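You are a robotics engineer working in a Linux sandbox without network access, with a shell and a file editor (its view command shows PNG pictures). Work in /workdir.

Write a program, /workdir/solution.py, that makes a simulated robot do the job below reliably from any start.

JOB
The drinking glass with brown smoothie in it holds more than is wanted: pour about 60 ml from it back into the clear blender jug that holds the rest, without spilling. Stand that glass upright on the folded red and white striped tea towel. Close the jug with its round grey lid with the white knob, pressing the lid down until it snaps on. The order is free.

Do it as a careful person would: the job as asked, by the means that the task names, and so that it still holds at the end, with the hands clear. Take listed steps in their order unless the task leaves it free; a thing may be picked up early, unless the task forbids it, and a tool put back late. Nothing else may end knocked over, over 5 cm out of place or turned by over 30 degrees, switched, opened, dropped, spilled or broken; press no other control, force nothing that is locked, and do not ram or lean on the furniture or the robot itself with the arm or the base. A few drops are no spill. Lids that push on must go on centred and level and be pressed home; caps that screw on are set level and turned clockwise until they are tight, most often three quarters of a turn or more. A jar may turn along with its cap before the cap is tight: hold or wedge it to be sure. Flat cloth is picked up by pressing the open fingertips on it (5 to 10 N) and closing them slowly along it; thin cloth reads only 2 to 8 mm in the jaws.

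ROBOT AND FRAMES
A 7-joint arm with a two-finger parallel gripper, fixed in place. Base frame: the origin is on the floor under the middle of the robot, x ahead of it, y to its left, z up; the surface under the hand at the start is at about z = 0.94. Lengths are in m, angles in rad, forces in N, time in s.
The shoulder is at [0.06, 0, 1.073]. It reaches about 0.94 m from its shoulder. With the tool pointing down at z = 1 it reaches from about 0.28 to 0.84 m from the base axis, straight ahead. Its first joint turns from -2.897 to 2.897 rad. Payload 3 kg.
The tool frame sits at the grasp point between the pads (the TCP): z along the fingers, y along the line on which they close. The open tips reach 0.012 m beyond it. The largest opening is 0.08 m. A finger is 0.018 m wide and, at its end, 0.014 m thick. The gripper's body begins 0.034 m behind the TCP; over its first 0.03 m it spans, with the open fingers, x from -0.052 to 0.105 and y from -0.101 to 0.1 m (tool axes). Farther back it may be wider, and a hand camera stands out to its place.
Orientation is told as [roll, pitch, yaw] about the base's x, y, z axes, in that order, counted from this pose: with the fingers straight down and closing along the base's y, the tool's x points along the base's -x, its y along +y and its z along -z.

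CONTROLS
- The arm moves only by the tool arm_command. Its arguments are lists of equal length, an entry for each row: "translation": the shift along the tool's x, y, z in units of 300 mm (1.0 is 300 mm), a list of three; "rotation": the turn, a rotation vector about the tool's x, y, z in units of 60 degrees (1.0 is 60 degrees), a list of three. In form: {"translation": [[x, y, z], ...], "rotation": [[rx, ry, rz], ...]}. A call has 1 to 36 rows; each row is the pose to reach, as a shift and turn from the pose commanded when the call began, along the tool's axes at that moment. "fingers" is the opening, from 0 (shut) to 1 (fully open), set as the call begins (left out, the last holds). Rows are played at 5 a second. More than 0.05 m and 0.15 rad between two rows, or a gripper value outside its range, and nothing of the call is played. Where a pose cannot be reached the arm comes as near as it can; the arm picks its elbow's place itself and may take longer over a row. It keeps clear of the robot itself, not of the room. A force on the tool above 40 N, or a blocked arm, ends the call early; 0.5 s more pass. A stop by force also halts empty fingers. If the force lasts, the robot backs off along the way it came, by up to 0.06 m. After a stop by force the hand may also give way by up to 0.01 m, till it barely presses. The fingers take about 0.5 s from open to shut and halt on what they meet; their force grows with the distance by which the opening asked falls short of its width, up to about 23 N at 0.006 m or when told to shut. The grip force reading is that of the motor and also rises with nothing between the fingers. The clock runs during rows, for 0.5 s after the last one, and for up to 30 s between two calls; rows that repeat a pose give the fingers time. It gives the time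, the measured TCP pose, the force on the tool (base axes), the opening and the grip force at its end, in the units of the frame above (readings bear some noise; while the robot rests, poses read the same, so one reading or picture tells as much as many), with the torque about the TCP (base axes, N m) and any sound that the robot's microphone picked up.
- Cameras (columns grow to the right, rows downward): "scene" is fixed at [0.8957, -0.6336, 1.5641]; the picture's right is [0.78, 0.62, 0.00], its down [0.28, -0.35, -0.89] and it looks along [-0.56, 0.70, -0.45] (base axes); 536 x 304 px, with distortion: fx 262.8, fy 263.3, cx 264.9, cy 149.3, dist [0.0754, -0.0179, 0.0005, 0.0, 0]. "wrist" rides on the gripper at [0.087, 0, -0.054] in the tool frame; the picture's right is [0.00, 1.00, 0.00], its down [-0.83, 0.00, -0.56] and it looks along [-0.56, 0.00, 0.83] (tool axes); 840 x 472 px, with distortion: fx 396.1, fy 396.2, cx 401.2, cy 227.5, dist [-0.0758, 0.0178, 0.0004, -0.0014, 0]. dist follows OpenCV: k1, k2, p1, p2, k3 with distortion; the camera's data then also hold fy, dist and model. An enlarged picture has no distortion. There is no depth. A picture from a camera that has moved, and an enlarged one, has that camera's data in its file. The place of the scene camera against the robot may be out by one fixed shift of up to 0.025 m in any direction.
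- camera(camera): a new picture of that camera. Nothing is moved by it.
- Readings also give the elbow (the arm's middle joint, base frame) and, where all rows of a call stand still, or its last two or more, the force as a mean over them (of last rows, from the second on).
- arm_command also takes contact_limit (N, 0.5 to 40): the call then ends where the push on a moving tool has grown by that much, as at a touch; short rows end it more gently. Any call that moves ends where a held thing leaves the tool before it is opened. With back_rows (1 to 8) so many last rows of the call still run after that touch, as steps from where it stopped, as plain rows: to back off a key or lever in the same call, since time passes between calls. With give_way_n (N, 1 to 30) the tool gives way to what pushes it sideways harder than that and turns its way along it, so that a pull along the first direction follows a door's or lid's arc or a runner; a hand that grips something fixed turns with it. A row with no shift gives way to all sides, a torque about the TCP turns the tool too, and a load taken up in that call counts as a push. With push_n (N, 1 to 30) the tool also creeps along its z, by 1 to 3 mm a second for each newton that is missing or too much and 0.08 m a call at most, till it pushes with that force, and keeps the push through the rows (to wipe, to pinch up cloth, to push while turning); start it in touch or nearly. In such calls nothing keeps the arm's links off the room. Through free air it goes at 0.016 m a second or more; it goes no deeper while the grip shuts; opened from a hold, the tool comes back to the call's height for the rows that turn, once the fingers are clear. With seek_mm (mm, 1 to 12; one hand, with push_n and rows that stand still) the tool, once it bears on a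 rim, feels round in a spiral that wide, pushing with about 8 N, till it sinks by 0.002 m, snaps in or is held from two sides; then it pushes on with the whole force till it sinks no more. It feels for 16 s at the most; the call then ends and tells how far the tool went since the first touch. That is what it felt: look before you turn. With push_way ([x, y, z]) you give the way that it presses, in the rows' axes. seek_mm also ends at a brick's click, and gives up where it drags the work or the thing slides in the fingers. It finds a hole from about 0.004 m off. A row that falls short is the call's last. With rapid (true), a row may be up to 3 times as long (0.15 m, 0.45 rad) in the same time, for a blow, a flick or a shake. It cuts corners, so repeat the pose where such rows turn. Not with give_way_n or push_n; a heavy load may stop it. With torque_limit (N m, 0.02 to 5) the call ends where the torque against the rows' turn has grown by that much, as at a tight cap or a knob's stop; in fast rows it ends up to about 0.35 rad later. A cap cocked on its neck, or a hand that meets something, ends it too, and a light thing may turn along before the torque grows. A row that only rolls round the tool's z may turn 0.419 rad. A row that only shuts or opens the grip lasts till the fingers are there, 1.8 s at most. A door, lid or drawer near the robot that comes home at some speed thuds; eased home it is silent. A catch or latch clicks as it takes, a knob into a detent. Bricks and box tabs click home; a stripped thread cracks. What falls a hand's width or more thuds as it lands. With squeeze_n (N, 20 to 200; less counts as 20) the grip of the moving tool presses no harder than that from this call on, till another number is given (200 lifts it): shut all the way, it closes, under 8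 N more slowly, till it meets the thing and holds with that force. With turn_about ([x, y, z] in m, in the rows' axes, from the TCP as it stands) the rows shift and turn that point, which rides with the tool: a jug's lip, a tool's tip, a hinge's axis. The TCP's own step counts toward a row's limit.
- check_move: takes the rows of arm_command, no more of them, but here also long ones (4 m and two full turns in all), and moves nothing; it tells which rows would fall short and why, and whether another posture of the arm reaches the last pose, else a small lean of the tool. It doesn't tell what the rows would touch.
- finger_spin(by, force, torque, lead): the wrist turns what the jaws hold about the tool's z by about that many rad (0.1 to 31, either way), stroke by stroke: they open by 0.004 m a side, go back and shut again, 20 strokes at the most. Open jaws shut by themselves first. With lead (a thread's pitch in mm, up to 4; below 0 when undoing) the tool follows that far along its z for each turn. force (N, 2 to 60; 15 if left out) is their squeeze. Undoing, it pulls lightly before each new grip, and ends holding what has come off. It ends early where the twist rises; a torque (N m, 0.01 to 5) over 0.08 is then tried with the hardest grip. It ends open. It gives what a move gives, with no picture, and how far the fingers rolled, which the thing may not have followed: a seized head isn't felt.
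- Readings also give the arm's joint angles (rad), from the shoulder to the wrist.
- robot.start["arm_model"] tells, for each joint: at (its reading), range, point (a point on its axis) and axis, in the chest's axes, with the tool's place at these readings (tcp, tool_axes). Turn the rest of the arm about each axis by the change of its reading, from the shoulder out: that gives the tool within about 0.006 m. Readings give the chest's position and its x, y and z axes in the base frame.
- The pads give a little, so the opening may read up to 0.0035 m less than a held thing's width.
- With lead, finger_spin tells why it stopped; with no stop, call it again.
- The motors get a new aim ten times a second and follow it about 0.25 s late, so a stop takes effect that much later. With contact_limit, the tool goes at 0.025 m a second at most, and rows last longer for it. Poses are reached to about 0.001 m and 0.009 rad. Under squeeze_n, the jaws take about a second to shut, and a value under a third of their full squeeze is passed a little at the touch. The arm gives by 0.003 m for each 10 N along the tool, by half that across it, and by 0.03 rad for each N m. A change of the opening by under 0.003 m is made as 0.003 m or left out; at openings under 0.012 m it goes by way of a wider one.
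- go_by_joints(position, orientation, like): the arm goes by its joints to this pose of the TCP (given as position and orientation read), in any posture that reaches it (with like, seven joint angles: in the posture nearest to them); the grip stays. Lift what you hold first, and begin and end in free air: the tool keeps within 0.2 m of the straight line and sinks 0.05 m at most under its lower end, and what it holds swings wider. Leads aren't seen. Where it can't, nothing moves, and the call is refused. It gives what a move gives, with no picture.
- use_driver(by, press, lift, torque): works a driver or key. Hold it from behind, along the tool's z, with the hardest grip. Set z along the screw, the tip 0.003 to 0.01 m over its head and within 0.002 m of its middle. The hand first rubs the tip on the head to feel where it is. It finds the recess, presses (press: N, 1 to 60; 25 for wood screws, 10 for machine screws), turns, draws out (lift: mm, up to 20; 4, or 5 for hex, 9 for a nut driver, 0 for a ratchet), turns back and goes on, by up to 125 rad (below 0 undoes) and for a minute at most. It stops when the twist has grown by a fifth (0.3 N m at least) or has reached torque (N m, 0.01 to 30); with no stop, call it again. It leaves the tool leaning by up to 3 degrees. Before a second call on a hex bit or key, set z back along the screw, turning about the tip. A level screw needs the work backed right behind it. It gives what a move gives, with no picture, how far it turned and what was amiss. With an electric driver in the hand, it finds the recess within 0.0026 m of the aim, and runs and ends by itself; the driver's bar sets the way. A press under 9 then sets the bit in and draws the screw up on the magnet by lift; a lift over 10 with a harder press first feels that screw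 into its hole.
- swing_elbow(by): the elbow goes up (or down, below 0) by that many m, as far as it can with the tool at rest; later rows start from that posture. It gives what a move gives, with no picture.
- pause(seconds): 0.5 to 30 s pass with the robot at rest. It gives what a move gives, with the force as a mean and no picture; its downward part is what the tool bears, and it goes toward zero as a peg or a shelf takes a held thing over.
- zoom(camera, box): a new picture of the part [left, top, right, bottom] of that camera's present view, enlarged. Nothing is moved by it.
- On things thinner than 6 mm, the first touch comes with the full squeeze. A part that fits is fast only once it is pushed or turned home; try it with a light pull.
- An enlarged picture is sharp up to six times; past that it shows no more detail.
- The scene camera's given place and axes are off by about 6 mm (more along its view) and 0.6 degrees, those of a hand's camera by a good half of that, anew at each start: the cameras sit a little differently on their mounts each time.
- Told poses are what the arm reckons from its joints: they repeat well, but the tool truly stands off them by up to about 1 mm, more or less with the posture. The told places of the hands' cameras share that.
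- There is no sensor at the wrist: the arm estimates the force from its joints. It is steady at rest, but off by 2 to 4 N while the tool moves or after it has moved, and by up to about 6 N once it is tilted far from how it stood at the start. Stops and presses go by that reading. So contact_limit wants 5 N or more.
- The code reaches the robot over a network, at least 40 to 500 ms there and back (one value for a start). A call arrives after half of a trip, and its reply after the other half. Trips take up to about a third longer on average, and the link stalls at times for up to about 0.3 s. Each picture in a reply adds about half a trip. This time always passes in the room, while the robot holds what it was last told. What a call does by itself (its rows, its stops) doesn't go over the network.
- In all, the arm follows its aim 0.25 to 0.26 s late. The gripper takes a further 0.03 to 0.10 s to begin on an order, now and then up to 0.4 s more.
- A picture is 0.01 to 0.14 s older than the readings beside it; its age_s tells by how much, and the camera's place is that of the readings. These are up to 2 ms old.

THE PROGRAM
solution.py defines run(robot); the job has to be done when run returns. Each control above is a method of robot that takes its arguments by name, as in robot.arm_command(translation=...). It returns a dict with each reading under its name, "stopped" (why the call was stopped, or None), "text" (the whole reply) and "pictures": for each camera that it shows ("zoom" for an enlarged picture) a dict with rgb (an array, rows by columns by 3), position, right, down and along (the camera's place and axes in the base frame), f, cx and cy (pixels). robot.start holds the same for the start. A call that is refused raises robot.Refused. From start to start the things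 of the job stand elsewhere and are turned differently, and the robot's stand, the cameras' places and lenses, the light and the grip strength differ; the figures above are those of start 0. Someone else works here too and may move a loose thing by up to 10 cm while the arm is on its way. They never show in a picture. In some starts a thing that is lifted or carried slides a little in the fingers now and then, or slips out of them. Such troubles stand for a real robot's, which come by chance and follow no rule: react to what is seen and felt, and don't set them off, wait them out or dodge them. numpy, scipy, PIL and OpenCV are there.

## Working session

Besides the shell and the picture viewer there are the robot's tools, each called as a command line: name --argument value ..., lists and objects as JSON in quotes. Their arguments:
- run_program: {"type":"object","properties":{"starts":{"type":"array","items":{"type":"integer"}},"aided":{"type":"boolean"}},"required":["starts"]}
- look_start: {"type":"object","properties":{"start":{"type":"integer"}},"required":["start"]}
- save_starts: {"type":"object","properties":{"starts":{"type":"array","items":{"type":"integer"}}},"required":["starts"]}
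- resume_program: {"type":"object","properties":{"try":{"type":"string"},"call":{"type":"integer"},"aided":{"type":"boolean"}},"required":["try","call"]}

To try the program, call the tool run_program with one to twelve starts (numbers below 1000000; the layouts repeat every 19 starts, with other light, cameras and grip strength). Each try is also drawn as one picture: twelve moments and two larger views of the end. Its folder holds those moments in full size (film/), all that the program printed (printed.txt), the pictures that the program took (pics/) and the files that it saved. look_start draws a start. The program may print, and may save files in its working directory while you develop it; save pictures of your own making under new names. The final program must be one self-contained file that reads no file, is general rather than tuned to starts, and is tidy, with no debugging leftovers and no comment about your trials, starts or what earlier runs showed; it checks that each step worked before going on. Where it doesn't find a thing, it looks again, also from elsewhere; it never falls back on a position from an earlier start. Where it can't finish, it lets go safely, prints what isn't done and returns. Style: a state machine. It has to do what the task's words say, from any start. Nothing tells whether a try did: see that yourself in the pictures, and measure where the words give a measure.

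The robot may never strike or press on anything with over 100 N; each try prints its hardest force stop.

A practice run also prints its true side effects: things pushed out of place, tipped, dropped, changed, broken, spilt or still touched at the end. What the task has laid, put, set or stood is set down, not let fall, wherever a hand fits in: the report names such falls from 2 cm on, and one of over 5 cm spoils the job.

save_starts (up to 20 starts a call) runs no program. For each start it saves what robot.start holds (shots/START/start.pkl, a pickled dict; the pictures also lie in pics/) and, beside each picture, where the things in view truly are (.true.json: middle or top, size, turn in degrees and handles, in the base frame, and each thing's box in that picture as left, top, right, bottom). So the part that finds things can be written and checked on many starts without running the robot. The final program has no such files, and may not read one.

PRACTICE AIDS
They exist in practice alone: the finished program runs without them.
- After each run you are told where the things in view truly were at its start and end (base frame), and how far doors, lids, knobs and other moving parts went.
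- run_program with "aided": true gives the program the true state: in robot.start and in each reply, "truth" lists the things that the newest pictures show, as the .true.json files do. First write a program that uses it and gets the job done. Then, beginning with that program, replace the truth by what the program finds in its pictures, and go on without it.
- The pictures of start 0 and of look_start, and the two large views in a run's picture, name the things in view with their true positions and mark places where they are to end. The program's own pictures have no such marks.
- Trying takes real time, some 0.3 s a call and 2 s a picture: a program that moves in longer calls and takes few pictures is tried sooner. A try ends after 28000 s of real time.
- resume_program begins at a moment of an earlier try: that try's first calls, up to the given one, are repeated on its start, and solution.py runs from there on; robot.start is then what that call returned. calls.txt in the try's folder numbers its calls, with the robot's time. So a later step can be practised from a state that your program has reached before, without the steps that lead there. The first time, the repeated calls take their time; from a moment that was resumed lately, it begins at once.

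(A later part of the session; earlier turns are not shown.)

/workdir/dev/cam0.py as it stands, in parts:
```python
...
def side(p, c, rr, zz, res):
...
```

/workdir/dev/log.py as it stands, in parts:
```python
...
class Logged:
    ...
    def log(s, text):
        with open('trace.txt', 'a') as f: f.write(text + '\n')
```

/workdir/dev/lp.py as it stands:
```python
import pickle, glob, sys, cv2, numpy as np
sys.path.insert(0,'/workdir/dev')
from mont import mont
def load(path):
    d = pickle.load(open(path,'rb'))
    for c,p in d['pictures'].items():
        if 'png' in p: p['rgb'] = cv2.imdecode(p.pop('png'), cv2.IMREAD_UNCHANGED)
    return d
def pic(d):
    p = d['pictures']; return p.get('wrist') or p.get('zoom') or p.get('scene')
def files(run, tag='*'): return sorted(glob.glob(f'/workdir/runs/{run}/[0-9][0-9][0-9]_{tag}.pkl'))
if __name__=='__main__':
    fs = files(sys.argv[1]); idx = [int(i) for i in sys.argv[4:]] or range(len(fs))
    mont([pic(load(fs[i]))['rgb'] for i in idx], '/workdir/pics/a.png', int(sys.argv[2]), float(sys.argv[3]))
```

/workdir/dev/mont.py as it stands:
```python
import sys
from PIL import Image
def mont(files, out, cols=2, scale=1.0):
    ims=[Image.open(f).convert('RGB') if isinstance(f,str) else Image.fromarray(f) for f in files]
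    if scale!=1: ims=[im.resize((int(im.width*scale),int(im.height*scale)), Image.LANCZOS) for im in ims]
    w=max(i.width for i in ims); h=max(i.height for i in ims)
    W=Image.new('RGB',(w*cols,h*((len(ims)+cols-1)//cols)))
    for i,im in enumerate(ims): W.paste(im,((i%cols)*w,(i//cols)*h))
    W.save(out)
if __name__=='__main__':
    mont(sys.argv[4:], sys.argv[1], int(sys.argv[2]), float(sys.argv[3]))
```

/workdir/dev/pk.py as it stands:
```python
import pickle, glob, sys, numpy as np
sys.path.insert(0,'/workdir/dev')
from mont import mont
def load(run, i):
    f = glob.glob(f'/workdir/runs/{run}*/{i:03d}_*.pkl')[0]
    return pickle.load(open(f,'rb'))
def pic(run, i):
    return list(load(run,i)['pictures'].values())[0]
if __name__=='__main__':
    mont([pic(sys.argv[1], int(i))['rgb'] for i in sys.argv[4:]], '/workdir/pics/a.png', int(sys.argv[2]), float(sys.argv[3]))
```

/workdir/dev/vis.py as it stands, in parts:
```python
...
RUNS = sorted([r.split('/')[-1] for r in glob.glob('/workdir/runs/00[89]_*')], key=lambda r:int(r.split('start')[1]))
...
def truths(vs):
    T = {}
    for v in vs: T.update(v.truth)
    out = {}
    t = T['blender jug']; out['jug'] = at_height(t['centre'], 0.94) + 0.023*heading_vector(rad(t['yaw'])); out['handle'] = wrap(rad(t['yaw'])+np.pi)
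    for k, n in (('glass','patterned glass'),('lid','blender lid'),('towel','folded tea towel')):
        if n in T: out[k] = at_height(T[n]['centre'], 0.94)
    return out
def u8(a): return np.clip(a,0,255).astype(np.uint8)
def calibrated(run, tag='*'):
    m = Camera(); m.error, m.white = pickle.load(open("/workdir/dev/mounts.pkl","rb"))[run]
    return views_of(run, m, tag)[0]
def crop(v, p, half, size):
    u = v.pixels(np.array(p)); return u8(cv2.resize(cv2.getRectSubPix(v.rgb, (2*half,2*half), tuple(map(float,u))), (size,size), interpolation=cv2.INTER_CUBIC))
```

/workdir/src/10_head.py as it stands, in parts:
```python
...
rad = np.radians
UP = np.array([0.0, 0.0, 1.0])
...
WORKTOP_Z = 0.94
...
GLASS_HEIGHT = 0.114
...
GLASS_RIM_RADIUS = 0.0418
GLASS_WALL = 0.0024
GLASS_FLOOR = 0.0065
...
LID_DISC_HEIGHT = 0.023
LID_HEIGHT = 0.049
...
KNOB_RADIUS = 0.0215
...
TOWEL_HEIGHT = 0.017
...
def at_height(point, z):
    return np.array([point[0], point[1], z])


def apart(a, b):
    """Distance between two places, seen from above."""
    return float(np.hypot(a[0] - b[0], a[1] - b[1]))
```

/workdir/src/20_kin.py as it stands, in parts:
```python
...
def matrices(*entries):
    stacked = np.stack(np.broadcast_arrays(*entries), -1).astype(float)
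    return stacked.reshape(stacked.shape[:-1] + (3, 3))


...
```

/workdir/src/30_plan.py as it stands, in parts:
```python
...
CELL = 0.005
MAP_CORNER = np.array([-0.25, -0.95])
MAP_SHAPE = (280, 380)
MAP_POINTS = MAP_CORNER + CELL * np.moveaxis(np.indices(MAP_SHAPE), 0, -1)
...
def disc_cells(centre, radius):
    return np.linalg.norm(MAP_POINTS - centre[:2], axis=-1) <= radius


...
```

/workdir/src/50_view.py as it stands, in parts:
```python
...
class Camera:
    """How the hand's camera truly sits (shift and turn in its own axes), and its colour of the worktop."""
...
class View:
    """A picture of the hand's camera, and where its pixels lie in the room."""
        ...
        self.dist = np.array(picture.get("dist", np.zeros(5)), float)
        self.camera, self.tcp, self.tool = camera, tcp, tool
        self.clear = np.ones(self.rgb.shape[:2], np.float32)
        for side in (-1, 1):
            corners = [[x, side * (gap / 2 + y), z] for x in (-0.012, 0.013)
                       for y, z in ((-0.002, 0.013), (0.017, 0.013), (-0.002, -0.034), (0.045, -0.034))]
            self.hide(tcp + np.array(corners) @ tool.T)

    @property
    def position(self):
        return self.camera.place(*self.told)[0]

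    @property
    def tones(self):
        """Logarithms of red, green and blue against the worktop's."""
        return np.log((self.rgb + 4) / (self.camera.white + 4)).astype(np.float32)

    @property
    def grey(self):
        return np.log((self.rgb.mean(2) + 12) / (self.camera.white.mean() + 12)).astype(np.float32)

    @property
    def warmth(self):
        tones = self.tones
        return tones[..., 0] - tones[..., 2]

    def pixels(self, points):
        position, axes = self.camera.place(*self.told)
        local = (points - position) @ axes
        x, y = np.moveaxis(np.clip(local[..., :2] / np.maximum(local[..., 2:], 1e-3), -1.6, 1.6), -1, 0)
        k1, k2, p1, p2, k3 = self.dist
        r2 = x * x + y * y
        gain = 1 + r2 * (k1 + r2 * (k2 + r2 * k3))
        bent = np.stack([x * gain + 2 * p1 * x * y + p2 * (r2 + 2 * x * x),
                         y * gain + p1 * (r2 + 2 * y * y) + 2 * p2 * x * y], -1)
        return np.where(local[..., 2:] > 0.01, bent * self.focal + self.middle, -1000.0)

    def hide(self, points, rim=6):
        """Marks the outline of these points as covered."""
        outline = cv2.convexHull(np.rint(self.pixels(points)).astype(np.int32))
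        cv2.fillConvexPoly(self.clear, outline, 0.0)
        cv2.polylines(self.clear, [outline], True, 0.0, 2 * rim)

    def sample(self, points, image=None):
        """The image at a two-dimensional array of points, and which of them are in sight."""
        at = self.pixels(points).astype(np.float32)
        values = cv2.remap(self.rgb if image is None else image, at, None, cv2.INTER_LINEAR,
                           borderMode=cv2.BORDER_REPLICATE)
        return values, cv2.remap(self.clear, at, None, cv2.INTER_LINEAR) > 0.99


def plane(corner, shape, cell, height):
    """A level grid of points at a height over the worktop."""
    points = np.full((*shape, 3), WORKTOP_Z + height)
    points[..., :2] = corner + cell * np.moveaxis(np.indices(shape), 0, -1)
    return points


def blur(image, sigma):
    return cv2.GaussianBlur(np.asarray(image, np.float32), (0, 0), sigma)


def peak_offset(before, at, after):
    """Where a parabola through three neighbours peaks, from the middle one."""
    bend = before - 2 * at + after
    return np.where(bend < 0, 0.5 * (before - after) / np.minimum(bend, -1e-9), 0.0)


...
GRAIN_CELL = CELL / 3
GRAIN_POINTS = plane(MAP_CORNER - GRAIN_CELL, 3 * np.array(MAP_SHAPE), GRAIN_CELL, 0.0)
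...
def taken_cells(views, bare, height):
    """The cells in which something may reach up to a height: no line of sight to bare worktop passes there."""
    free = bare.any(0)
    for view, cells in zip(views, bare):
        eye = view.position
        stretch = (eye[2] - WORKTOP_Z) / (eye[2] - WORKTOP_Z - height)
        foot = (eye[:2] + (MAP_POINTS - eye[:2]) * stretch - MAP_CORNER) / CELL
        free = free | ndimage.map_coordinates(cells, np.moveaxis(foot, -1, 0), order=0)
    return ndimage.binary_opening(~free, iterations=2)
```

View /workdir/pics/a.png

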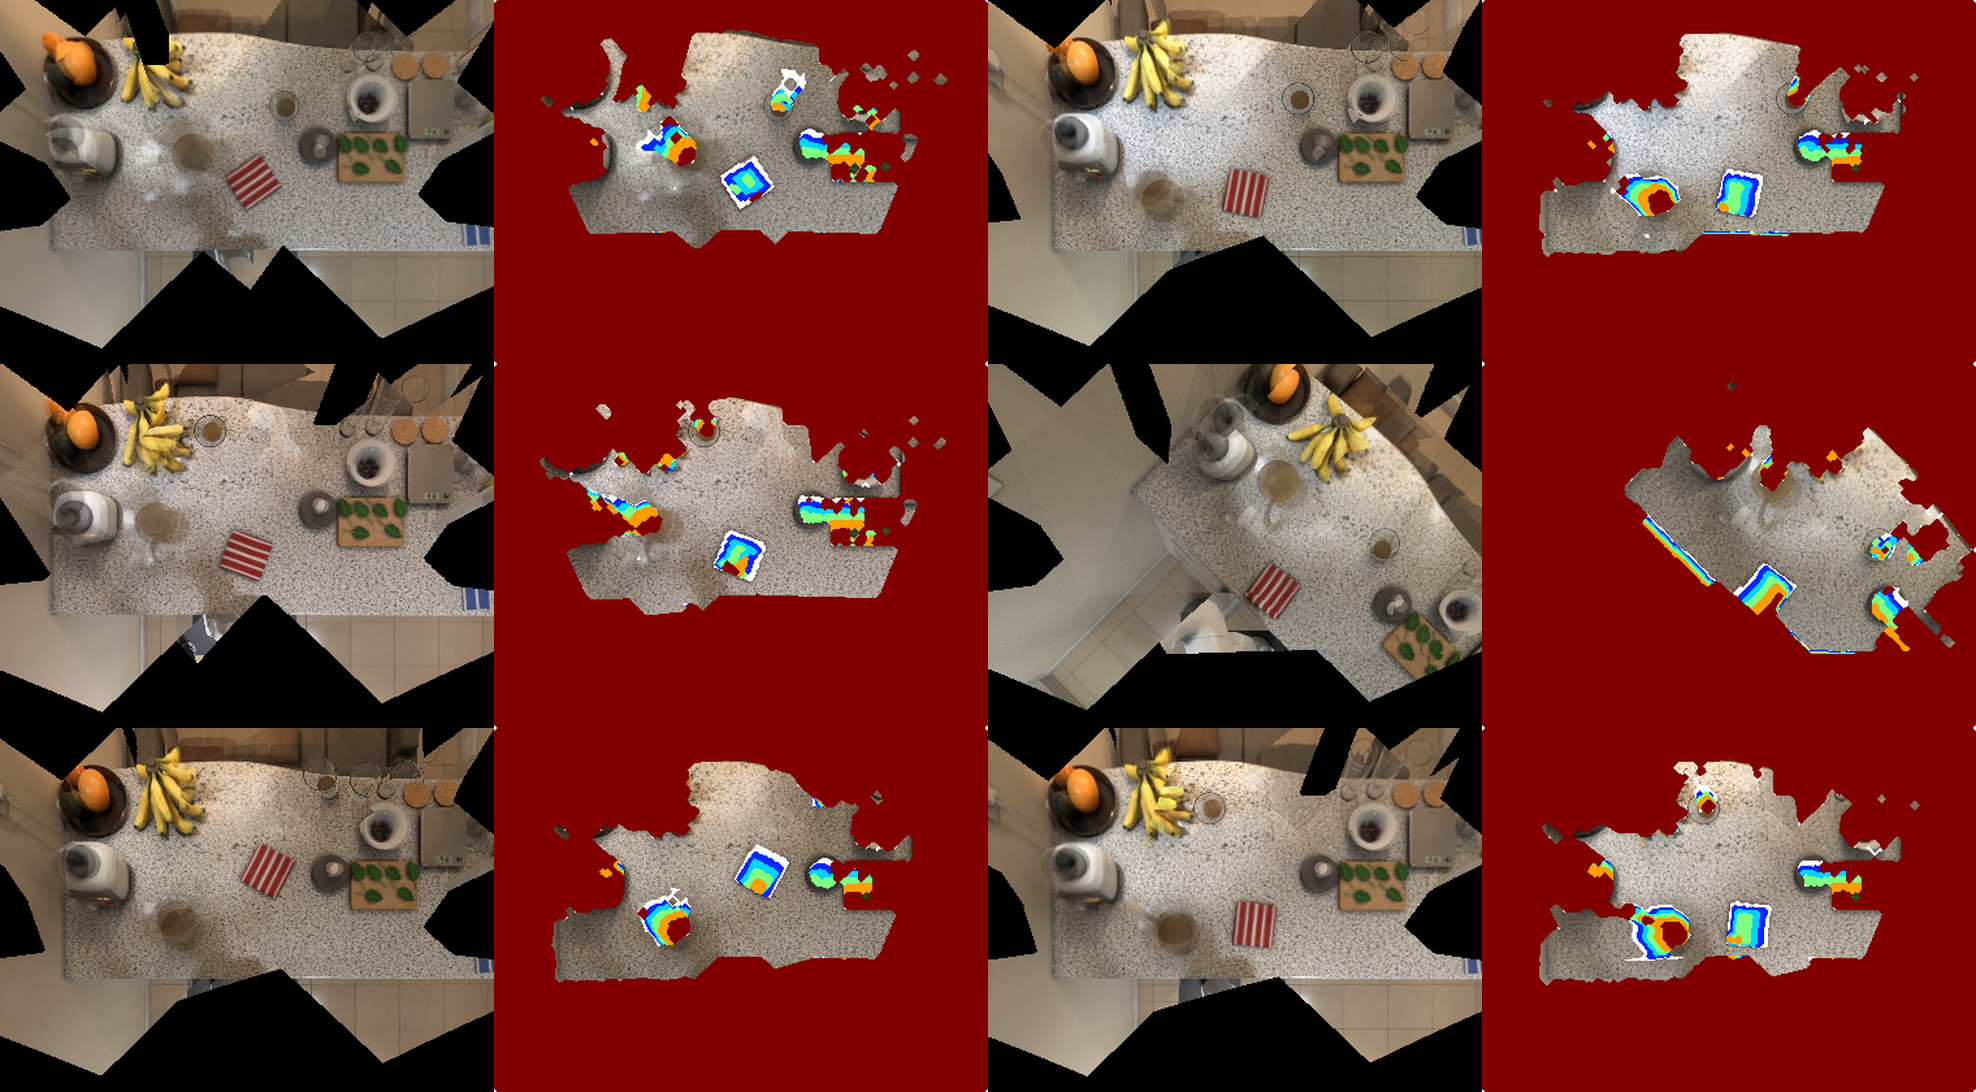

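```bash
cd /workdir && python3 - <<'EOF'
s=open('src/50_view.py').read()
s=s.replace("return ndimage.binary_opening(~free, iterations=2)","return ndimage.binary_dilation(ndimage.binary_opening(~free, iterations=2), iterations=2)")
a=s.index('    @property\n    def tones'); b=s.index('    def pixels(self')
s=s[:a]+'''    @property
    def grey(self):
        """Logarithm of the brightness against the worktop's."""
        return np.log((self.rgb.mean(2) + 12) / (self.camera.white.mean() + 12)).astype(np.float32)

    def tint(self, first, second):
        """Logarithm of the ratio of two colour channels against the worktop's."""
        tones = np.log((blur(self.rgb, 0.8) + 4) / (self.camera.white + 4))
        return (tones[..., first] - tones[..., second]).astype(np.float32)

    @property
    def warmth(self):
        return self.tint(0, 2)

    @property
    def brown(self):
        """From 0 to 1: how much each pixel looks like smoothie."""
        warmth = self.warmth
        off_hue = np.abs(self.tint(0, 1) - 0.33 * warmth) - 0.05 * warmth
        return ramp(warmth, 0.12, 0.36) * ramp(warmth, 1.4, 1.1) * ramp(off_hue, 0.08, 0.03) * ramp(self.grey, 0.35, 0.05)

    @property
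    def red(self):
        return ramp(self.tint(0, 1), 0.45, 0.75) * ramp(self.tint(1, 2), 0.45, 0.25)

    @property
    def slate(self):
        """From 0 to 1: how much each pixel looks like the lid's grey."""
        return ramp(blur(self.grey, 1.0), -0.3, -0.55) * ramp(self.grey, -1.7, -1.4) * ramp(np.abs(self.warmth), 0.3, 0.15)

'''+s[b:]
s=s.replace('''def peak_offset''','''def ramp(values, zero, one):
    return np.clip((values - zero) / (one - zero), 0.0, 1.0)


def peak_offset''')
open('src/50_view.py','w').write(s)
EOF
cat > src/52_find.py <<'EOF'
# ---------------------------------------------------------------- finding the things

JUG_USUAL_LEVEL = 0.141
JUG_LIQUID_RADIUS = 0.057
JUG_TAPER = 0.07
RIM_LINE_RADIUS = GLASS_RIM_RADIUS - GLASS_WALL / 2


def radii_around(reach, cell):
    steps = np.arange(-int(reach / cell) - 1, int(reach / cell) + 2) * cell
    return np.hypot(*np.meshgrid(steps, steps))


def ring_mean(views, images, height, inner, outer):
    """For each cell of the map, the mean of the images over a level ring around it; steep views count most."""
    points = plane(MAP_CORNER, MAP_SHAPE, CELL, height)
    radii = radii_around(outer, CELL)
    kernel = ((radii >= inner) & (radii <= outer)).astype(np.float32)
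    total, weight = np.zeros((2, *MAP_SHAPE), np.float32)
    for view, image in zip(views, images):
        values, seen = view.sample(points, image)
        steepness = seen * ((view.position[2] - points[..., 2]) / np.linalg.norm(points - view.position, axis=-1)) ** 4
        total += values * steepness
        weight += steepness
    total, weight, share = (cv2.filter2D(layer, -1, kernel / kernel.sum())
                            for layer in (total, weight, (weight > 0).astype(np.float32)))
    return total / np.maximum(weight, 1e-4) * ramp(share, 0.15, 0.4)


def best_spots(score, least, count=3):
    """Places on the worktop at the highest peaks of a map."""
    score = blur(score, 1.0)
    peaks = np.argwhere((score >= ndimage.maximum_filter(score, 15)) & (score > least))
    peaks = sorted(peaks, key=lambda peak: -score[tuple(peak)])[:count]
    return [at_height(MAP_POINTS[tuple(peak)], WORKTOP_Z) for peak in peaks]


def jug_map(views):
    browns = [view.brown for view in views]
    return (ring_mean(views, browns, JUG_USUAL_LEVEL, 0.0, 0.055)
            - 0.8 * ring_mean(views, browns, JUG_USUAL_LEVEL, 0.065, 0.09))


def lid_map(views):
    slates = [view.slate for view in views]
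    pales = [ramp(view.grey, -0.3, 0.0) * ramp(np.abs(view.warmth), 0.4, 0.2) for view in views]
    disc = ring_mean(views, slates, LID_DISC_HEIGHT, 0.04, 0.064) - ring_mean(views, slates, LID_DISC_HEIGHT, 0.08, 0.095)
    return disc * ring_mean(views, pales, LID_HEIGHT, 0.0, 0.02)


def towel_map(views):
    return ring_mean(views, [view.red for view in views], TOWEL_HEIGHT, 0.0, 0.085)


def rim_map(views, foot=0.0):
    """How dark a thin line runs round each cell of the map where a glass's rim would be."""
    points = GRAIN_POINTS + (foot + GLASS_HEIGHT - 0.001) * UP
    off = radii_around(RIM_LINE_RADIUS + 0.004, GRAIN_CELL) - RIM_LINE_RADIUS
    kernel = np.exp(-0.5 * (off / 0.0012) ** 2).astype(np.float32)
    total, weight = np.zeros((2, *points.shape[:2]), np.float32)
    for view in views:
        grey, seen = view.sample(points, view.grey)
        line = np.clip(blur(grey, 2.2) - blur(grey, 0.6), -0.15, 0.15) / 0.15
        steepness = seen * ((view.position[2] - points[..., 2]) / np.linalg.norm(points - view.position, axis=-1)) ** 2
        total += line * steepness
        weight += steepness
    total, weight, share = (cv2.filter2D(layer, -1, kernel / kernel.sum())
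                            for layer in (total, weight, (weight > 0).astype(np.float32)))
    return ndimage.maximum_filter(total / np.maximum(weight, 1e-4) * ramp(share, 0.3, 0.6), 5)[1::3, 1::3]


def glass_map(views, foot=0.0):
    return ring_mean(views, [view.brown for view in views], foot + 0.022, 0.0, 0.018) * rim_map(views, foot)


def fit_circle(view, image, centre, radius, reach, kernel, angles=None, free_radius=False):
    """Fits a level circle to the places where the image matches a kernel that runs outward.

    Gives the centre, the radius and the share of the round that lies on the circle.
    """
    angles = np.linspace(0, 2 * np.pi, 120, endpoint=False) if angles is None else angles
    ways = np.stack([np.cos(angles), np.sin(angles), 0 * angles], -1)
    centre, pad, fits = np.array(centre, float), len(kernel) // 2, np.zeros(len(angles))
    for span in (reach, reach / 2, 0.002):
        offsets = np.arange(-int(span / PROFILE_STEP) - pad, int(span / PROFILE_STEP) + pad + 1) * PROFILE_STEP
        values, seen = view.sample(centre + ways[:, None] * (radius + offsets)[:, None], image)
        response = ndimage.correlate1d(values * 1.0, kernel, axis=1)[:, pad:-pad]
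        response[~ndimage.minimum_filter1d(seen, len(kernel), axis=1)[:, pad:-pad]] = 0.0
        rows, best = np.arange(len(angles)), response[:, 1:-1].argmax(1) + 1
        strength = ramp(response[rows, best], 0.05, 0.15)
        found = offsets[pad + best] + PROFILE_STEP * np.clip(
            peak_offset(*(response[rows, best + k] for k in (-1, 0, 1))), -1, 1)
        design = np.column_stack([ways[:, :2], np.full(len(angles), float(free_radius))])
        change = np.zeros(3)
        for scale in np.geomspace(span, 0.0006, 8):
            weight = strength / (1 + ((found - design @ change) / scale) ** 2) ** 2
            change = np.linalg.solve(design.T * weight @ design + 0.01 * np.eye(3), design.T * weight @ found)
        centre[:2] += change[:2]
        radius += change[2]
        fits = strength * (np.abs(found - design @ change) < 0.001)
    return centre, radius, float(fits.mean())


PROFILE_STEP = 0.00025
PROFILE = np.arange(-14, 15) * PROFILE_STEP
FALL = -PROFILE * np.exp(-0.5 * (PROFILE / 0.0009) ** 2)
FALL /= FALL.clip(0).sum()
DARK_LINE = np.exp(-0.5 * (PROFILE / 0.0018) ** 2) / 0.0018 - np.exp(-0.5 * (PROFILE / 0.0009) ** 2) / 0.0009
DARK_LINE = (DARK_LINE - DARK_LINE.mean()) / (DARK_LINE - DARK_LINE.mean()).clip(0).sum()


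def measure_jug(view, guess):
    """The jug's place and the level in it, from the smoothie's disc seen from above, or None."""
    centre, radius, share = fit_circle(view, view.warmth - 0.3 * view.grey, guess + JUG_USUAL_LEVEL * UP,
                                       JUG_LIQUID_RADIUS, 0.022, FALL, free_radius=True)
    if share < 0.5 or abs(radius - JUG_LIQUID_RADIUS) > 0.015:
        return None
    eye = view.position
    depth = eye[2] - centre[2]
    rise = (radius - JUG_LIQUID_RADIUS) / (JUG_TAPER + radius / depth)
    return at_height(centre + (eye - centre) * rise / depth, WORKTOP_Z), JUG_USUAL_LEVEL + rise, share


def measure_glass(view, guess, foot=0.0):
    centre, _, share = fit_circle(view, view.grey, guess + (foot + GLASS_HEIGHT - 0.001) * UP,
                                  RIM_LINE_RADIUS, 0.006, DARK_LINE)
    return (at_height(centre, WORKTOP_Z), share) if share > 0.3 else None


def measure_lid(view, guess, foot=0.0):
    """The lid's place, from the far side of its knob's top, or None."""
    away = np.arctan2(*(guess - view.position)[1::-1])
    centre, radius, share = fit_circle(view, view.grey, guess + (foot + LID_HEIGHT) * UP, KNOB_RADIUS, 0.01, FALL,
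                                  away + np.linspace(-2.0, 2.0, 80), free_radius=True)
    return (at_height(centre, WORKTOP_Z), radius, share) if share > 0.6 else None
EOF
cat > dev/t7.py <<'EOF'
from vis import *
for run in RUNS:
    vs = calibrated(run); T=truths(vs); sv=[v for v in vs if v.tag in('start','survey')]; by={v.tag:v for v in vs}
    line=run[9:]
    for name,f in (('jug',jug_map),('glass',glass_map),('lid',lid_map),('towel',towel_map)):
        if name not in T: continue
        m=blur(f(sv),1.0); near=disc_cells(T[name],0.03); far=~disc_cells(T[name],0.12)
        p=best_spots(f(sv)*near,0)
        line+=' | %s %.2f/%.2f e%2.0f'%(name[0], m[near].max(), m[far].max(), 1000*apart(p[0],T[name]) if p else -1)
    def e(r,k): return '%s %s'%(((r[0]-T[k])[:2]*1000).round(1), np.round(r[1:],4)) if r else None
    v=by['jug']; line+='\n    J '+str(e(measure_jug(v,best_spots(jug_map([v]),0)[0]),'jug'))
    v=by['glass']; line+=' G '+str(e(measure_glass(v,best_spots(glass_map([v]),0)[0]),'glass'))
    for v in vs:
        if v.tag=='lid': line+=' L '+str(e(measure_lid(v,best_spots(lid_map([v]),0)[0]),'lid'))
    print(line)
EOF
cd dev; python3 t7.py
```

```text
19 | j 0.46/0.70 e10 | g 0.22/0.10 e 2 | l 0.69/0.19 e 5 | t 0.48/0.18 e 5
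    J [ 2.  -0.2] [0.1364 0.9167] G [ 0.6 -1.1] [1.] L [ 1.  -0.2] [0.0222 1.    ] L [1.3 0.1] [0.0218 1.    ]
20 | j 0.64/0.83 e15 | g 0.29/0.12 e 1 | l 0.56/0.18 e 7 | t 0.52/0.22 e 3
    J [-0.8 -0.1] [0.1369 1.    ] G [-0.6  0.5] [1.] L [-0.   1.7] [0.0218 1.    ] L [0.7 2.4] [0.0213 1.    ]
21 | j 0.42/0.55 e14 | g 0.17/0.08 e 3 | l 0.64/0.15 e 5 | t 0.53/0.15 e 8
    J [-0.1  0.8] [0.1383 0.8833] G [-0.1  0.6] [0.975] L [0.1 1.4] [0.0218 1.    ] L [0.4 2. ] [0.0215 1.    ]
22 | j 0.46/0.79 e11 | g 0.10/0.12 e 2 | l 0.65/0.28 e 5 | t 0.50/0.11 e 7
    J [0.7 0.4] [0.1382 0.875 ] G [ 0.6 -0.3] [1.] L [0.9 0.9] [0.0219 1.    ] L [0.9 1.3] [0.0216 1.    ]
23 | j 0.58/0.84 e11 | g 0.27/0.10 e 3 | l 0.62/0.16 e 5 | t 0.52/0.28 e 5
    J [-0.6 -0. ] [0.1376 1.    ] G [-1.  -0.5] [1.] L [-0.3  0.4] [0.0219 1.    ] L [-0.1  0.9] [0.0217 1.    ]
24 | j 0.39/0.82 e18 | g 0.23/0.08 e 2 | l 0.68/0.25 e 5 | t 0.51/0.15 e 8
    J [-0.8  1.4] [0.1371 1.    ] G [-0.4  0.5] [1.] L [0.2 1.7] [0.022 1.   ] L [0.7 2.2] [0.0216 1.    ]
25 | j 0.40/0.74 e 4 | g 0.31/0.10 e 2 | l 0.68/0.22 e 7 | t 0.54/0.29 e11
    J [-0.9 -0.1] [0.1375 0.8   ] G [-0.6 -0. ] [1.] L [-0.2  1.2] [0.0217 1.    ] L [0.4 2.4] [0.0214 1.    ]
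26 | j 0.56/0.77 e 6 | g 0.07/0.18 e 5 | t 0.53/0.24 e 6
    J [ 0.5 -1. ] [0.1382 0.8083] G [-0.5 -1.6] [1.]
27 | j 0.69/0.66 e 3 | g 0.21/0.16 e 2 | l 0.67/0.16 e 7 | t 0.52/0.13 e 6
    J [0.3 0.9] [0.1383 0.7833] G [0.2 0.5] [1.] L [0.7 1.3] [0.0218 1.    ] L [1.1 1.9] [0.0214 1.    ]
28 | j 0.71/0.50 e11 | g 0.28/0.09 e 2 | l 0.62/0.26 e 6 | t 0.50/0.15 e 7
    J [ 2.1 -0. ] [0.1379 0.7833] G [ 1.  -1.2] [0.9992]
29 | j 0.53/0.90 e 7 | g 0.16/0.12 e 5 | l 0.62/0.20 e 5 | t 0.51/0.14 e 4
    J [-0.2 -1.3] [0.1374 0.9167] G [-0.5 -2.9] [1.] L [-0.8 -0.7] [0.0219 1.    ] L [-0.8 -0.1] [0.0216 1.    ]
30 | j 0.41/0.68 e12 | g 0.06/0.13 e 4 | l 0.67/0.20 e 5 | t 0.55/0.22 e12
    J [-0.2  0.4] [0.138 1.   ] G [ 0.8 -0.6] [0.9355] L [ 1.5 -0.4] [0.022 1.   ] L [1.7 0.1] [0.0217 1.    ]
31 | j 0.42/0.81 e 6 | g 0.06/0.09 e 3 | l 0.64/0.19 e 5 | t 0.55/0.28 e 9
    J [0.2 0.2] [0.1374 0.9083] G [-0.5 -0.7] [1.] L [-0.2  0.7] [0.0218 1.    ] L [-0.2  1.8] [0.0214 1.    ]
32 | j 0.65/0.66 e 7 | g 0.12/0.10 e 1 | l 0.69/0.20 e 5 | t 0.48/0.18 e 4
    J [1.2 1.4] [0.1365 1.    ] G [1.6 0.3] [1.] L [2.  1.7] [0.0222 1.    ] L [1.9 1.8] [0.0217 1.    ]
33 | j 0.67/0.69 e14 | g 0.00/0.11 e-1 | l 0.62/0.15 e 7 | t 0.52/0.12 e 5
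    J [-0.5  1.1] [0.1381 1.    ] G None L [1.7 1.9] [0.0218 1.    ] L [2.  1.9] [0.0215 1.    ]
34 | j 0.56/0.57 e 2 | g 0.19/0.12 e 3 | l 0.67/0.26 e 5 | t 0.55/0.26 e 1
    J [ 0.4 -0.6] [0.1379 0.8083] G [-0.2 -0.2] [1.] L [-0.1  0.8] [0.0217 1.    ] L [-0.  1.] [0.0215 1.    ]
35 | j 0.49/0.72 e15 | g 0.25/0.13 e 4 | l 0.65/0.14 e 7 | t 0.52/0.22 e11
    J [ 0.7 -0.1] [0.1377 0.9917] G [ 0.2 -0.4] [1.] L [0.7 1.1] [0.0219 1.    ] L [1.1 1.1] [0.0216 1.    ]
36 | j 0.84/0.79 e 3 | g 0.13/0.12 e 2 | t 0.50/0.26 e 5
    J [ 0.5 -0.1] [0.1368 1.    ] G [-0.6 -0.5] [1.]
37 | j 0.43/0.90 e 8 | g 0.04/0.11 e16 | l 0.65/0.29 e 5 | t 0.51/0.13 e 5
    J [-0.6 -0.8] [0.1383 0.8083] G [-1.3 -0.7] [1.] L [-0.6 -0.5] [0.0219 1.    ] L [-0.1  0. ] [0.0216 1.    ]
```

```bash
cd /workdir/dev; cat > t8.py <<'EOF'
from vis import *
ims=[]
for run in [RUNS[i] for i in (14,11,7,2,3,18)]:
    vs = calibrated(run); T=truths(vs); sv=[v for v in vs if v.tag in('start','survey')]; by={v.tag:v for v in vs}
    v=by['glass']; ims.append(crop(v,T['glass']+0.08*UP,110,330))
    print(run, T['jug'][:2].round(2), [p[:2].round(2) for p in best_spots(jug_map(sv),0.3,5)], T['glass'][:2], [p[:2].round(2) for p in best_spots(glass_map([v]),0.03)])
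mont(ims,'/workdir/pics/a.png',6)
EOF
python3 t8.py
```

```text
009_start33 [0.37 0.24] [array([ 0.89, -0.42]), array([ 0.97, -0.7 ]), array([0.38, 0.26]), array([0.86, 0.43]), array([ 0.94, -0.27])] [ 0.909 -0.321] [array([ 1.  , -0.52]), array([ 1.07, -0.55]), array([ 0.91, -0.32])]
009_start30 [0.44 0.24] [array([0.92, 0.25]), array([ 0.89, -0.45]), array([0.86, 0.44]), array([ 0.45, -0.39]), array([ 0.45, -0.48])] [ 0.904 -0.026] [array([ 0.9 , -0.02]), array([1.03, 0.05]), array([ 0.99, -0.14])]
008_start26 [0.53 0.35] [array([ 0.83, -0.64]), array([ 1.08, -0.68]), array([ 0.94, -0.24]), array([0.54, 0.36]), array([0.88, 0.36])] [0.884 0.13 ] [array([0.88, 0.13]), array([1.04, 0.2 ]), array([1.02, 0.08])]
008_start21 [0.51 0.26] [array([ 0.98, -0.8 ]), array([0.86, 0.44]), array([ 0.86, -0.4 ]), array([0.95, 0.23]), array([ 0.74, -0.52])] [ 0.887 -0.204] [array([ 0.89, -0.2 ]), array([ 1.04, -0.47]), array([ 0.98, -0.18])]
008_start22 [0.62 0.26] [array([0.96, 0.75]), array([ 0.88, -0.58]), array([ 0.78, -0.48]), array([0.9 , 0.38]), array([0.91, 0.44])] [ 0.863 -0.095] [array([ 0.86, -0.09]), array([ 1.03, -0.31]), array([ 1.14, -0.1 ])]
009_start37 [0.52 0.27] [array([1.08, 0.74]), array([0.86, 0.72]), array([0.93, 0.24]), array([0.86, 0.43]), array([ 0.45, -0.39])] [ 0.866 -0.156] [array([ 0.86, -0.15]), array([ 0.97, -0.38]), array([ 1.  , -0.13])]
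```

View /workdir/pics/a.png

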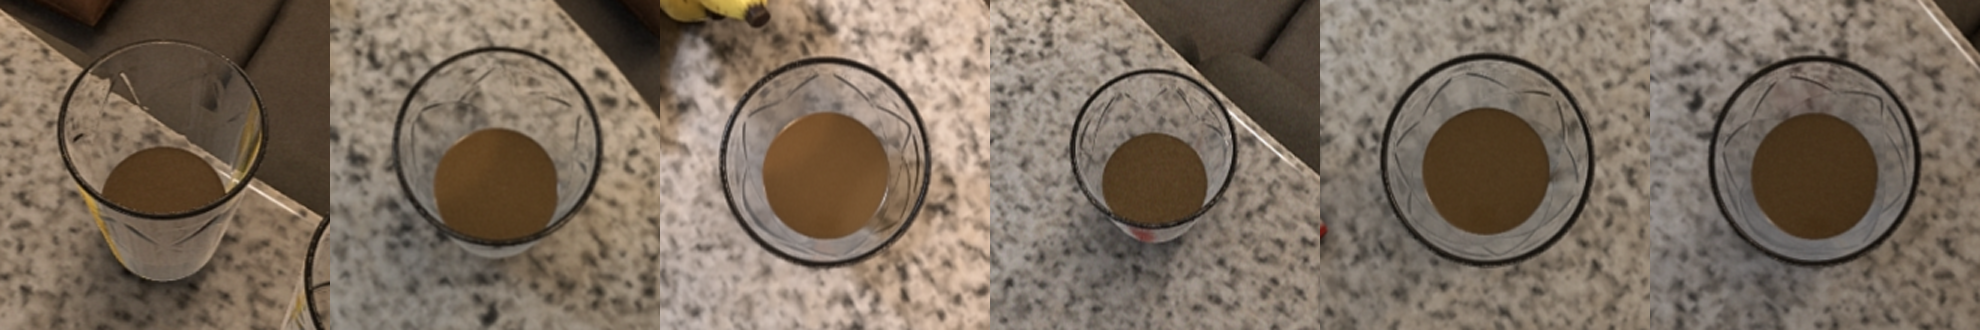

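```bash
cd /workdir/dev; cat > t9.py <<'EOF'
from vis import *
import pk
def oldview(run,i,gap=0.072):
    d=pk.load(run,i); p=pk.pic(run,i); cam=Camera(); cam.white=np.array([150.,135,120])
    ax=np.column_stack([p[n] for n in ('right','down','along')])
    T=np.array([[0,1,0],[-0.827,0,-0.562],[-0.562,0,0.827]]).T
    tool=ax@T.T; tcp=np.array(p['position'])-tool@np.array([0.0861,-0.0003,-0.0536])
    v=View(p,cam,tcp,tool,gap); v.d=d; return v
if __name__=='__main__':
    ims=[]
    for run,i in (('005_start17',4),('005_start17',25),('004_start17',4),('004_start17',5)):
        v=oldview(run,i); ims.append(u8(v.rgb*1.3)); print(v.tcp.round(3), np.degrees(np.arcsin(-v.tool[2,2])), [t for t in v.d.get('truth',[]) if 'glass' in t['name']][:1])
    mont(ims,'/workdir/pics/a.png',2,1.2)
EOF
python3 t9.py
```

```text
[0.547 0.048 1.268] 11.669938703132656 [{'name': 'patterned glass', 'centre': [0.548, 0.059, 1.277], 'size': [0.084, 0.083, 0.114], 'yaw': -172.0, 'tilt': 1, 'foot_top_z': [1.22, 1.335]}]
[0.417 0.076 1.258] 12.019594855984156 [{'name': 'patterned glass', 'centre': [0.412, 0.086, 1.267], 'size': [0.084, 0.083, 0.114], 'yaw': -143.0, 'tilt': 1, 'foot_top_z': [1.21, 1.325]}]
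[0.826 0.077 0.985] 12.153108629631724 [{'name': 'patterned glass', 'centre': [0.835, 0.082, 0.997], 'size': [0.084, 0.083, 0.114], 'yaw': 131.0, 'tilt': 0, 'foot_top_z': [0.94, 1.054]}]
[0.826 0.077 0.985] 12.11725387297467 [{'name': 'patterned glass', 'centre': [0.835, 0.082, 0.997], 'size': [0.084, 0.083, 0.114], 'yaw': 131.0, 'tilt': 0, 'foot_top_z': [0.94, 1.054]}]
```

View /workdir/pics/a.png

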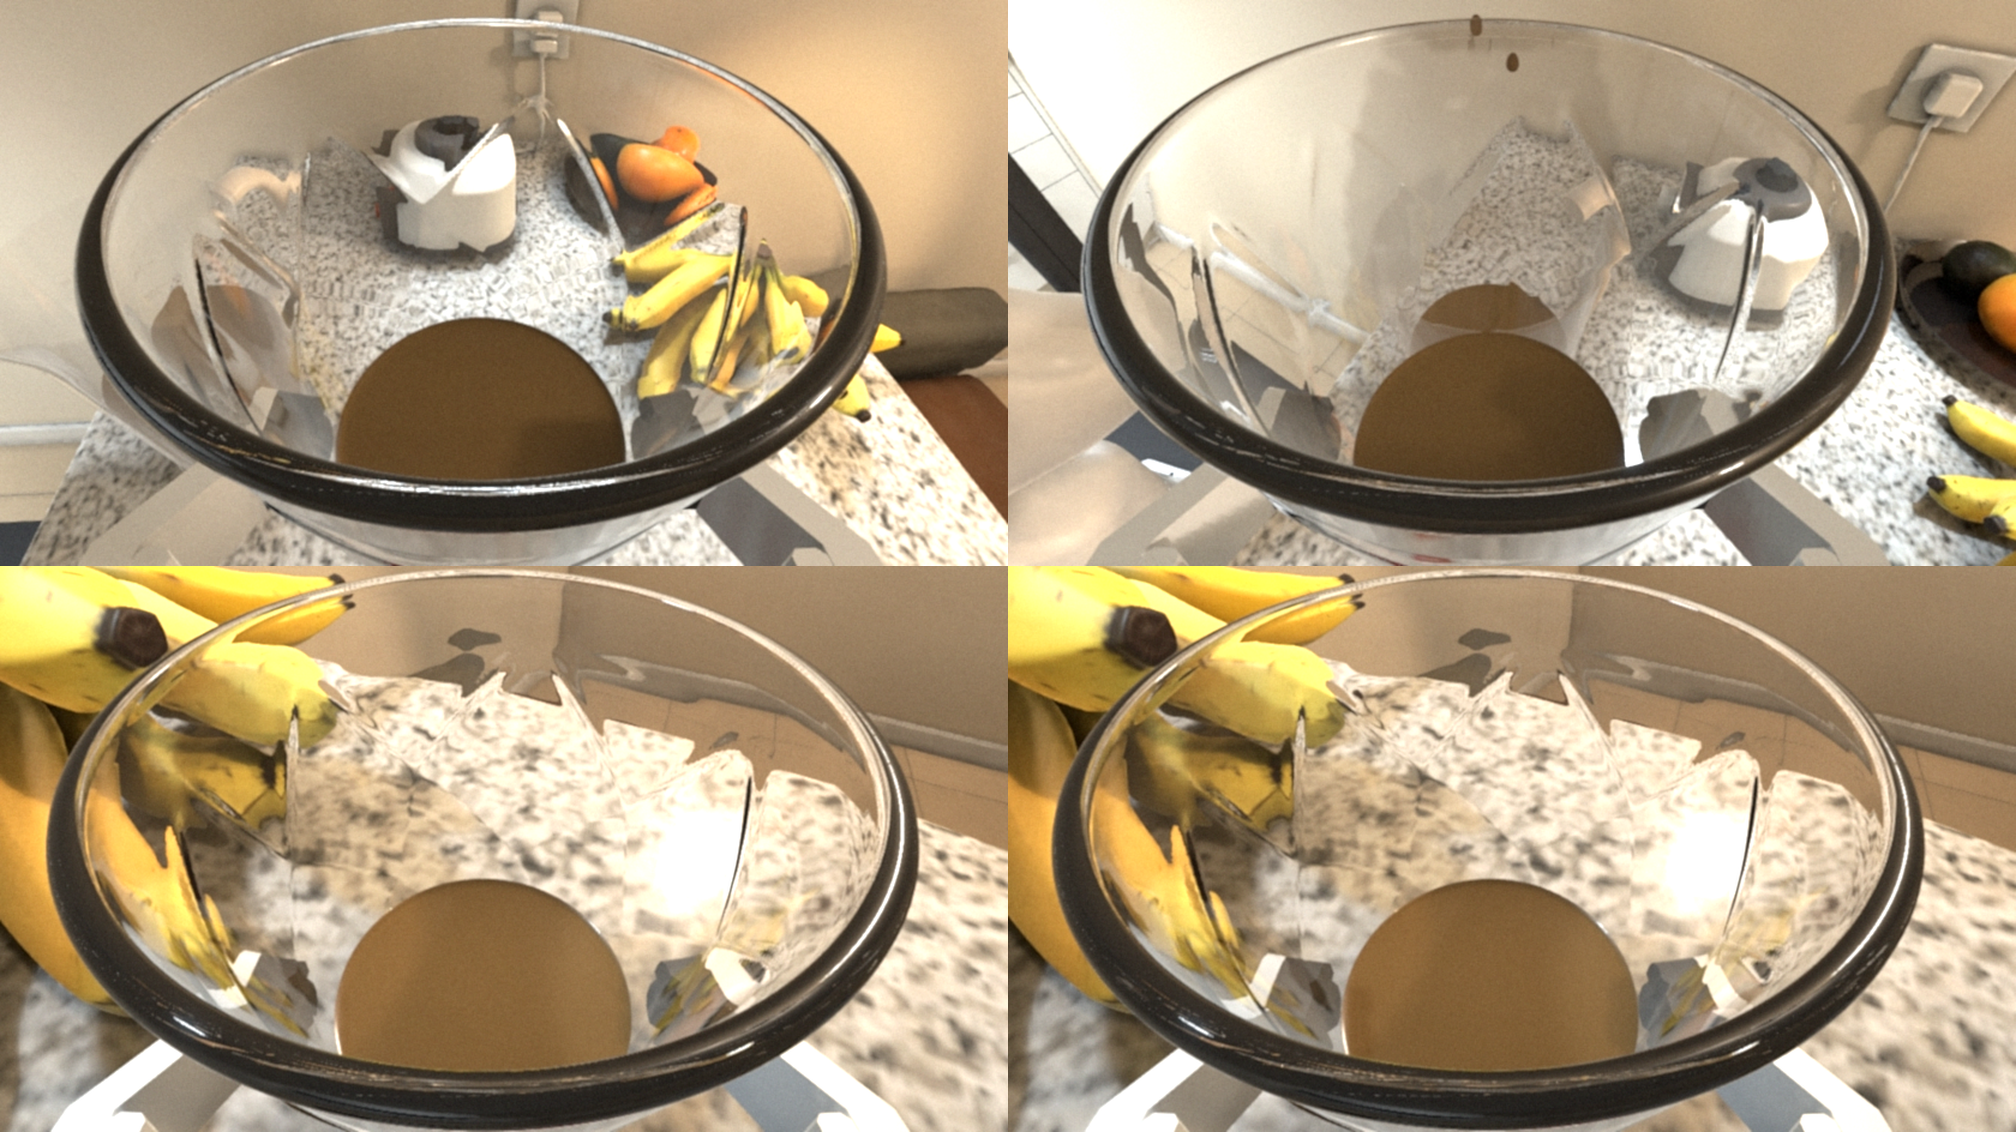

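```bash
cd /workdir && cat > src/54_held.py <<'EOF'
# ---------------------------------------------------------------- the glass in the hand

BEAD_RING = 0.0403
BEAD_RADIUS = 0.0016
BORE_AT_RIM = 0.0392
BORE_TAPER = 0.0903
GLASS_DEPTH = GLASS_HEIGHT - BEAD_RADIUS - GLASS_FLOOR


def unit(vectors):
    return vectors / np.linalg.norm(vectors, axis=-1, keepdims=True)


def glass_axes(grip):
    """Forward, left and up of the glass in the tool frame.

    A grip is [x, y, z, pitch, roll]: the middle of the rim in the tool frame, the dip of the
    hand at which the glass is upright, and its lean to the side.
    """
    sp, cp, sr, cr = np.sin(grip[..., 3]), np.cos(grip[..., 3]), np.sin(grip[..., 4]), np.cos(grip[..., 4])
    return matrices(sp, cp * sr, cp * cr, 0, -cr, sr, cp, -sp * sr, -sp * cr)


def on_glass(grip, forward, left, up):
    """Points of the glass, counted from the middle of its rim, in the tool frame."""
    points = np.stack(np.broadcast_arrays(forward, left, up), -1)
    return grip[..., None, :3] + points @ np.swapaxes(glass_axes(grip), -1, -2)


def volume_below(tilt, surface):
    """Millilitres in the tilted glass under a surface that lies so high over the middle of the rim."""
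    depth = (np.arange(400) + 0.5) / 400 * GLASS_DEPTH
    bore = BORE_AT_RIM - BORE_TAPER * depth
    chord = np.clip((surface + depth * np.cos(tilt)) / (bore * max(np.sin(tilt), 0.002)), -1, 1)
    areas = bore ** 2 * (np.pi / 2 + np.arcsin(chord) + chord * np.sqrt(1 - chord ** 2))
    return 1e6 * areas.mean() * GLASS_DEPTH


def brimming_tilt(volume):
    """The tilt at which that many millilitres just reach the lip."""
    return brentq(lambda tilt: volume_below(tilt, -BORE_AT_RIM * np.sin(tilt)) - max(volume, 0.5), 0.0, rad(100))


def rim_line(view, grip, angles):
    """Points on the middle line of the rim, and the ways across it as the camera sees it."""
    points = view.tcp + on_glass(grip, BEAD_RING * np.cos(angles), BEAD_RING * np.sin(angles), 0.0) @ view.tool.T
    along = (on_glass(grip, -np.sin(angles), np.cos(angles), 0.0) - grip[..., None, :3]) @ view.tool.T
    return points, unit(np.cross(points - view.position, along))


def shore_line(view, grip, surface, angles):
    """Points where the smoothie's surface meets the wall, the ways outward, and which are seen through the mouth."""
    middle, axes = view.tcp + view.tool @ grip[:3], view.tool @ glass_axes(grip)

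    def at(angles):
        out = np.column_stack([np.cos(angles), np.sin(angles)]) @ axes[:, :2].T
        wall = -axes[:, 2] - BORE_TAPER * out
        depth = (surface - BORE_AT_RIM * out[:, 2]) / wall[:, 2]
        return middle + BORE_AT_RIM * out + depth[:, None] * wall, depth

    points, depth = at(angles)
    sights = points - view.position
    mouth = view.position + sights * ((middle - view.position) @ axes[:, 2] / (sights @ axes[:, 2]))[:, None]
    seen = (np.linalg.norm(mouth - middle, axis=1) < BEAD_RING - 0.0035) & (depth > 0.004) & (depth < GLASS_DEPTH)
    return points, unit(np.cross(sights, at(angles + 0.01)[0] - points)), seen


def profiles(view, image, points, ways, span, step):
    offsets = np.arange(-int(span / step), int(span / step) + 1) * step
    return offsets, view.sample(points[:, None] + offsets[:, None] * ways[:, None], image)[0]


def strongest(offsets, response):
    rows, best = np.arange(len(response)), response[:, 1:-1].argmax(1) + 1
    fine = np.clip(peak_offset(*(response[rows, best + k] for k in (-1, 0, 1))), -1, 1)
    return offsets[best] + fine * (offsets[1] - offsets[0]), response[rows, best]


def rim_marks(view, tones, grip, angles, span):
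    """Where the rim's bead runs near the line expected: between two edges, and dark on the near side."""
    points, ways = rim_line(view, grip, angles)
    step = BEAD_RADIUS / 16
    offsets, strip = profiles(view, tones, points, ways, span + 1.5 * BEAD_RADIUS, step)
    slope = ndimage.gaussian_filter1d(strip, 1.5, axis=1, order=1) * 4
    edge = np.tanh(np.linalg.norm(slope, axis=2) / 0.4)
    rise = np.tanh(slope.mean(2) / 0.3) * ramp(np.cos(angles), 0.5, 0.0)[:, None]
    response = (edge + rise)[:, 40:-8] + (edge - rise)[:, 8:-40] * 0.5
    found, strength = strongest(offsets[24:-24], response)
    inside = np.abs(view.pixels(points) - view.rgb.shape[1::-1] / np.float64(2)) < np.array(view.rgb.shape[1::-1]) / 2 - 10
    return points + found[:, None] * ways, ways, ramp(strength, 0.2, 1.0) * inside.all(1)
EOF
cat > dev/t10.py <<'EOF'
from t9 import *
def fit_rim(v, grip, spans=(0.004,0.003,0.002,0.001,0.0007)):
    tones=np.log(blur(v.rgb,0.7)+12); ang=np.linspace(-np.pi,np.pi,120,endpoint=False)
    for span in spans:
        marks, ways, w = rim_marks(v,tones,grip,ang,span)
        f=lambda g: ((rim_line(v,g,ang)[0]-marks)*ways).sum(1)*w/(span/5)
        grip=least_squares(f,grip,loss='cauchy',x_scale=[.001]*3+[.02]*2).x
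    r=((rim_line(v,grip,ang)[0]-marks)*ways).sum(1)
    return grip, r, w
def nominal(a=rad(12),ahead=0.010,h=0.047):
    return np.r_[ahead*np.array([np.sin(a),0,np.cos(a)])+(GLASS_HEIGHT-BEAD_RADIUS-h)*np.array([np.cos(a),0,-np.sin(a)]),a,0]
if __name__=='__main__':
  ims=[]
  for run,i in (('005_start17',4),('005_start17',7),('005_start17',25),('004_start17',4)):
    v=oldview(run,i); g,r,w=fit_rim(v,nominal()); print((g[:3]*1000).round(2), np.degrees(g[3:]).round(2), (np.abs(r)<0.00015).mean(), (nominal()[:3]*1000).round(2))
    ang=np.linspace(-np.pi,np.pi,900); p,ways=rim_line(v,g,ang); o,s=profiles(v,v.rgb,p,ways,0.005,0.00005)
    s=u8(s.transpose(1,0,2)*1.4).copy(); s[[100-32,100+32],::6]=(255,0,0); ims.append(s)
  mont(ims,'/workdir/pics/a.png',2,1.1)
EOF
cd dev; python3 t10.py
```

```text
[67.53 -0.18  0.8 ] [11.47  0.13] 0.725 [66.05  0.   -3.82]
[67.53 -0.34  0.79] [11.55 -0.12] 0.7083333333333334 [66.05  0.   -3.82]
[ 6.745e+01 -5.000e-02  9.000e-01] [11.64  0.27] 0.5916666666666667 [66.05  0.   -3.82]
[ 6.905e+01 -1.000e-02 -1.590e+00] [12.03  0.81] 0.5166666666666667 [66.05  0.   -3.82]
```

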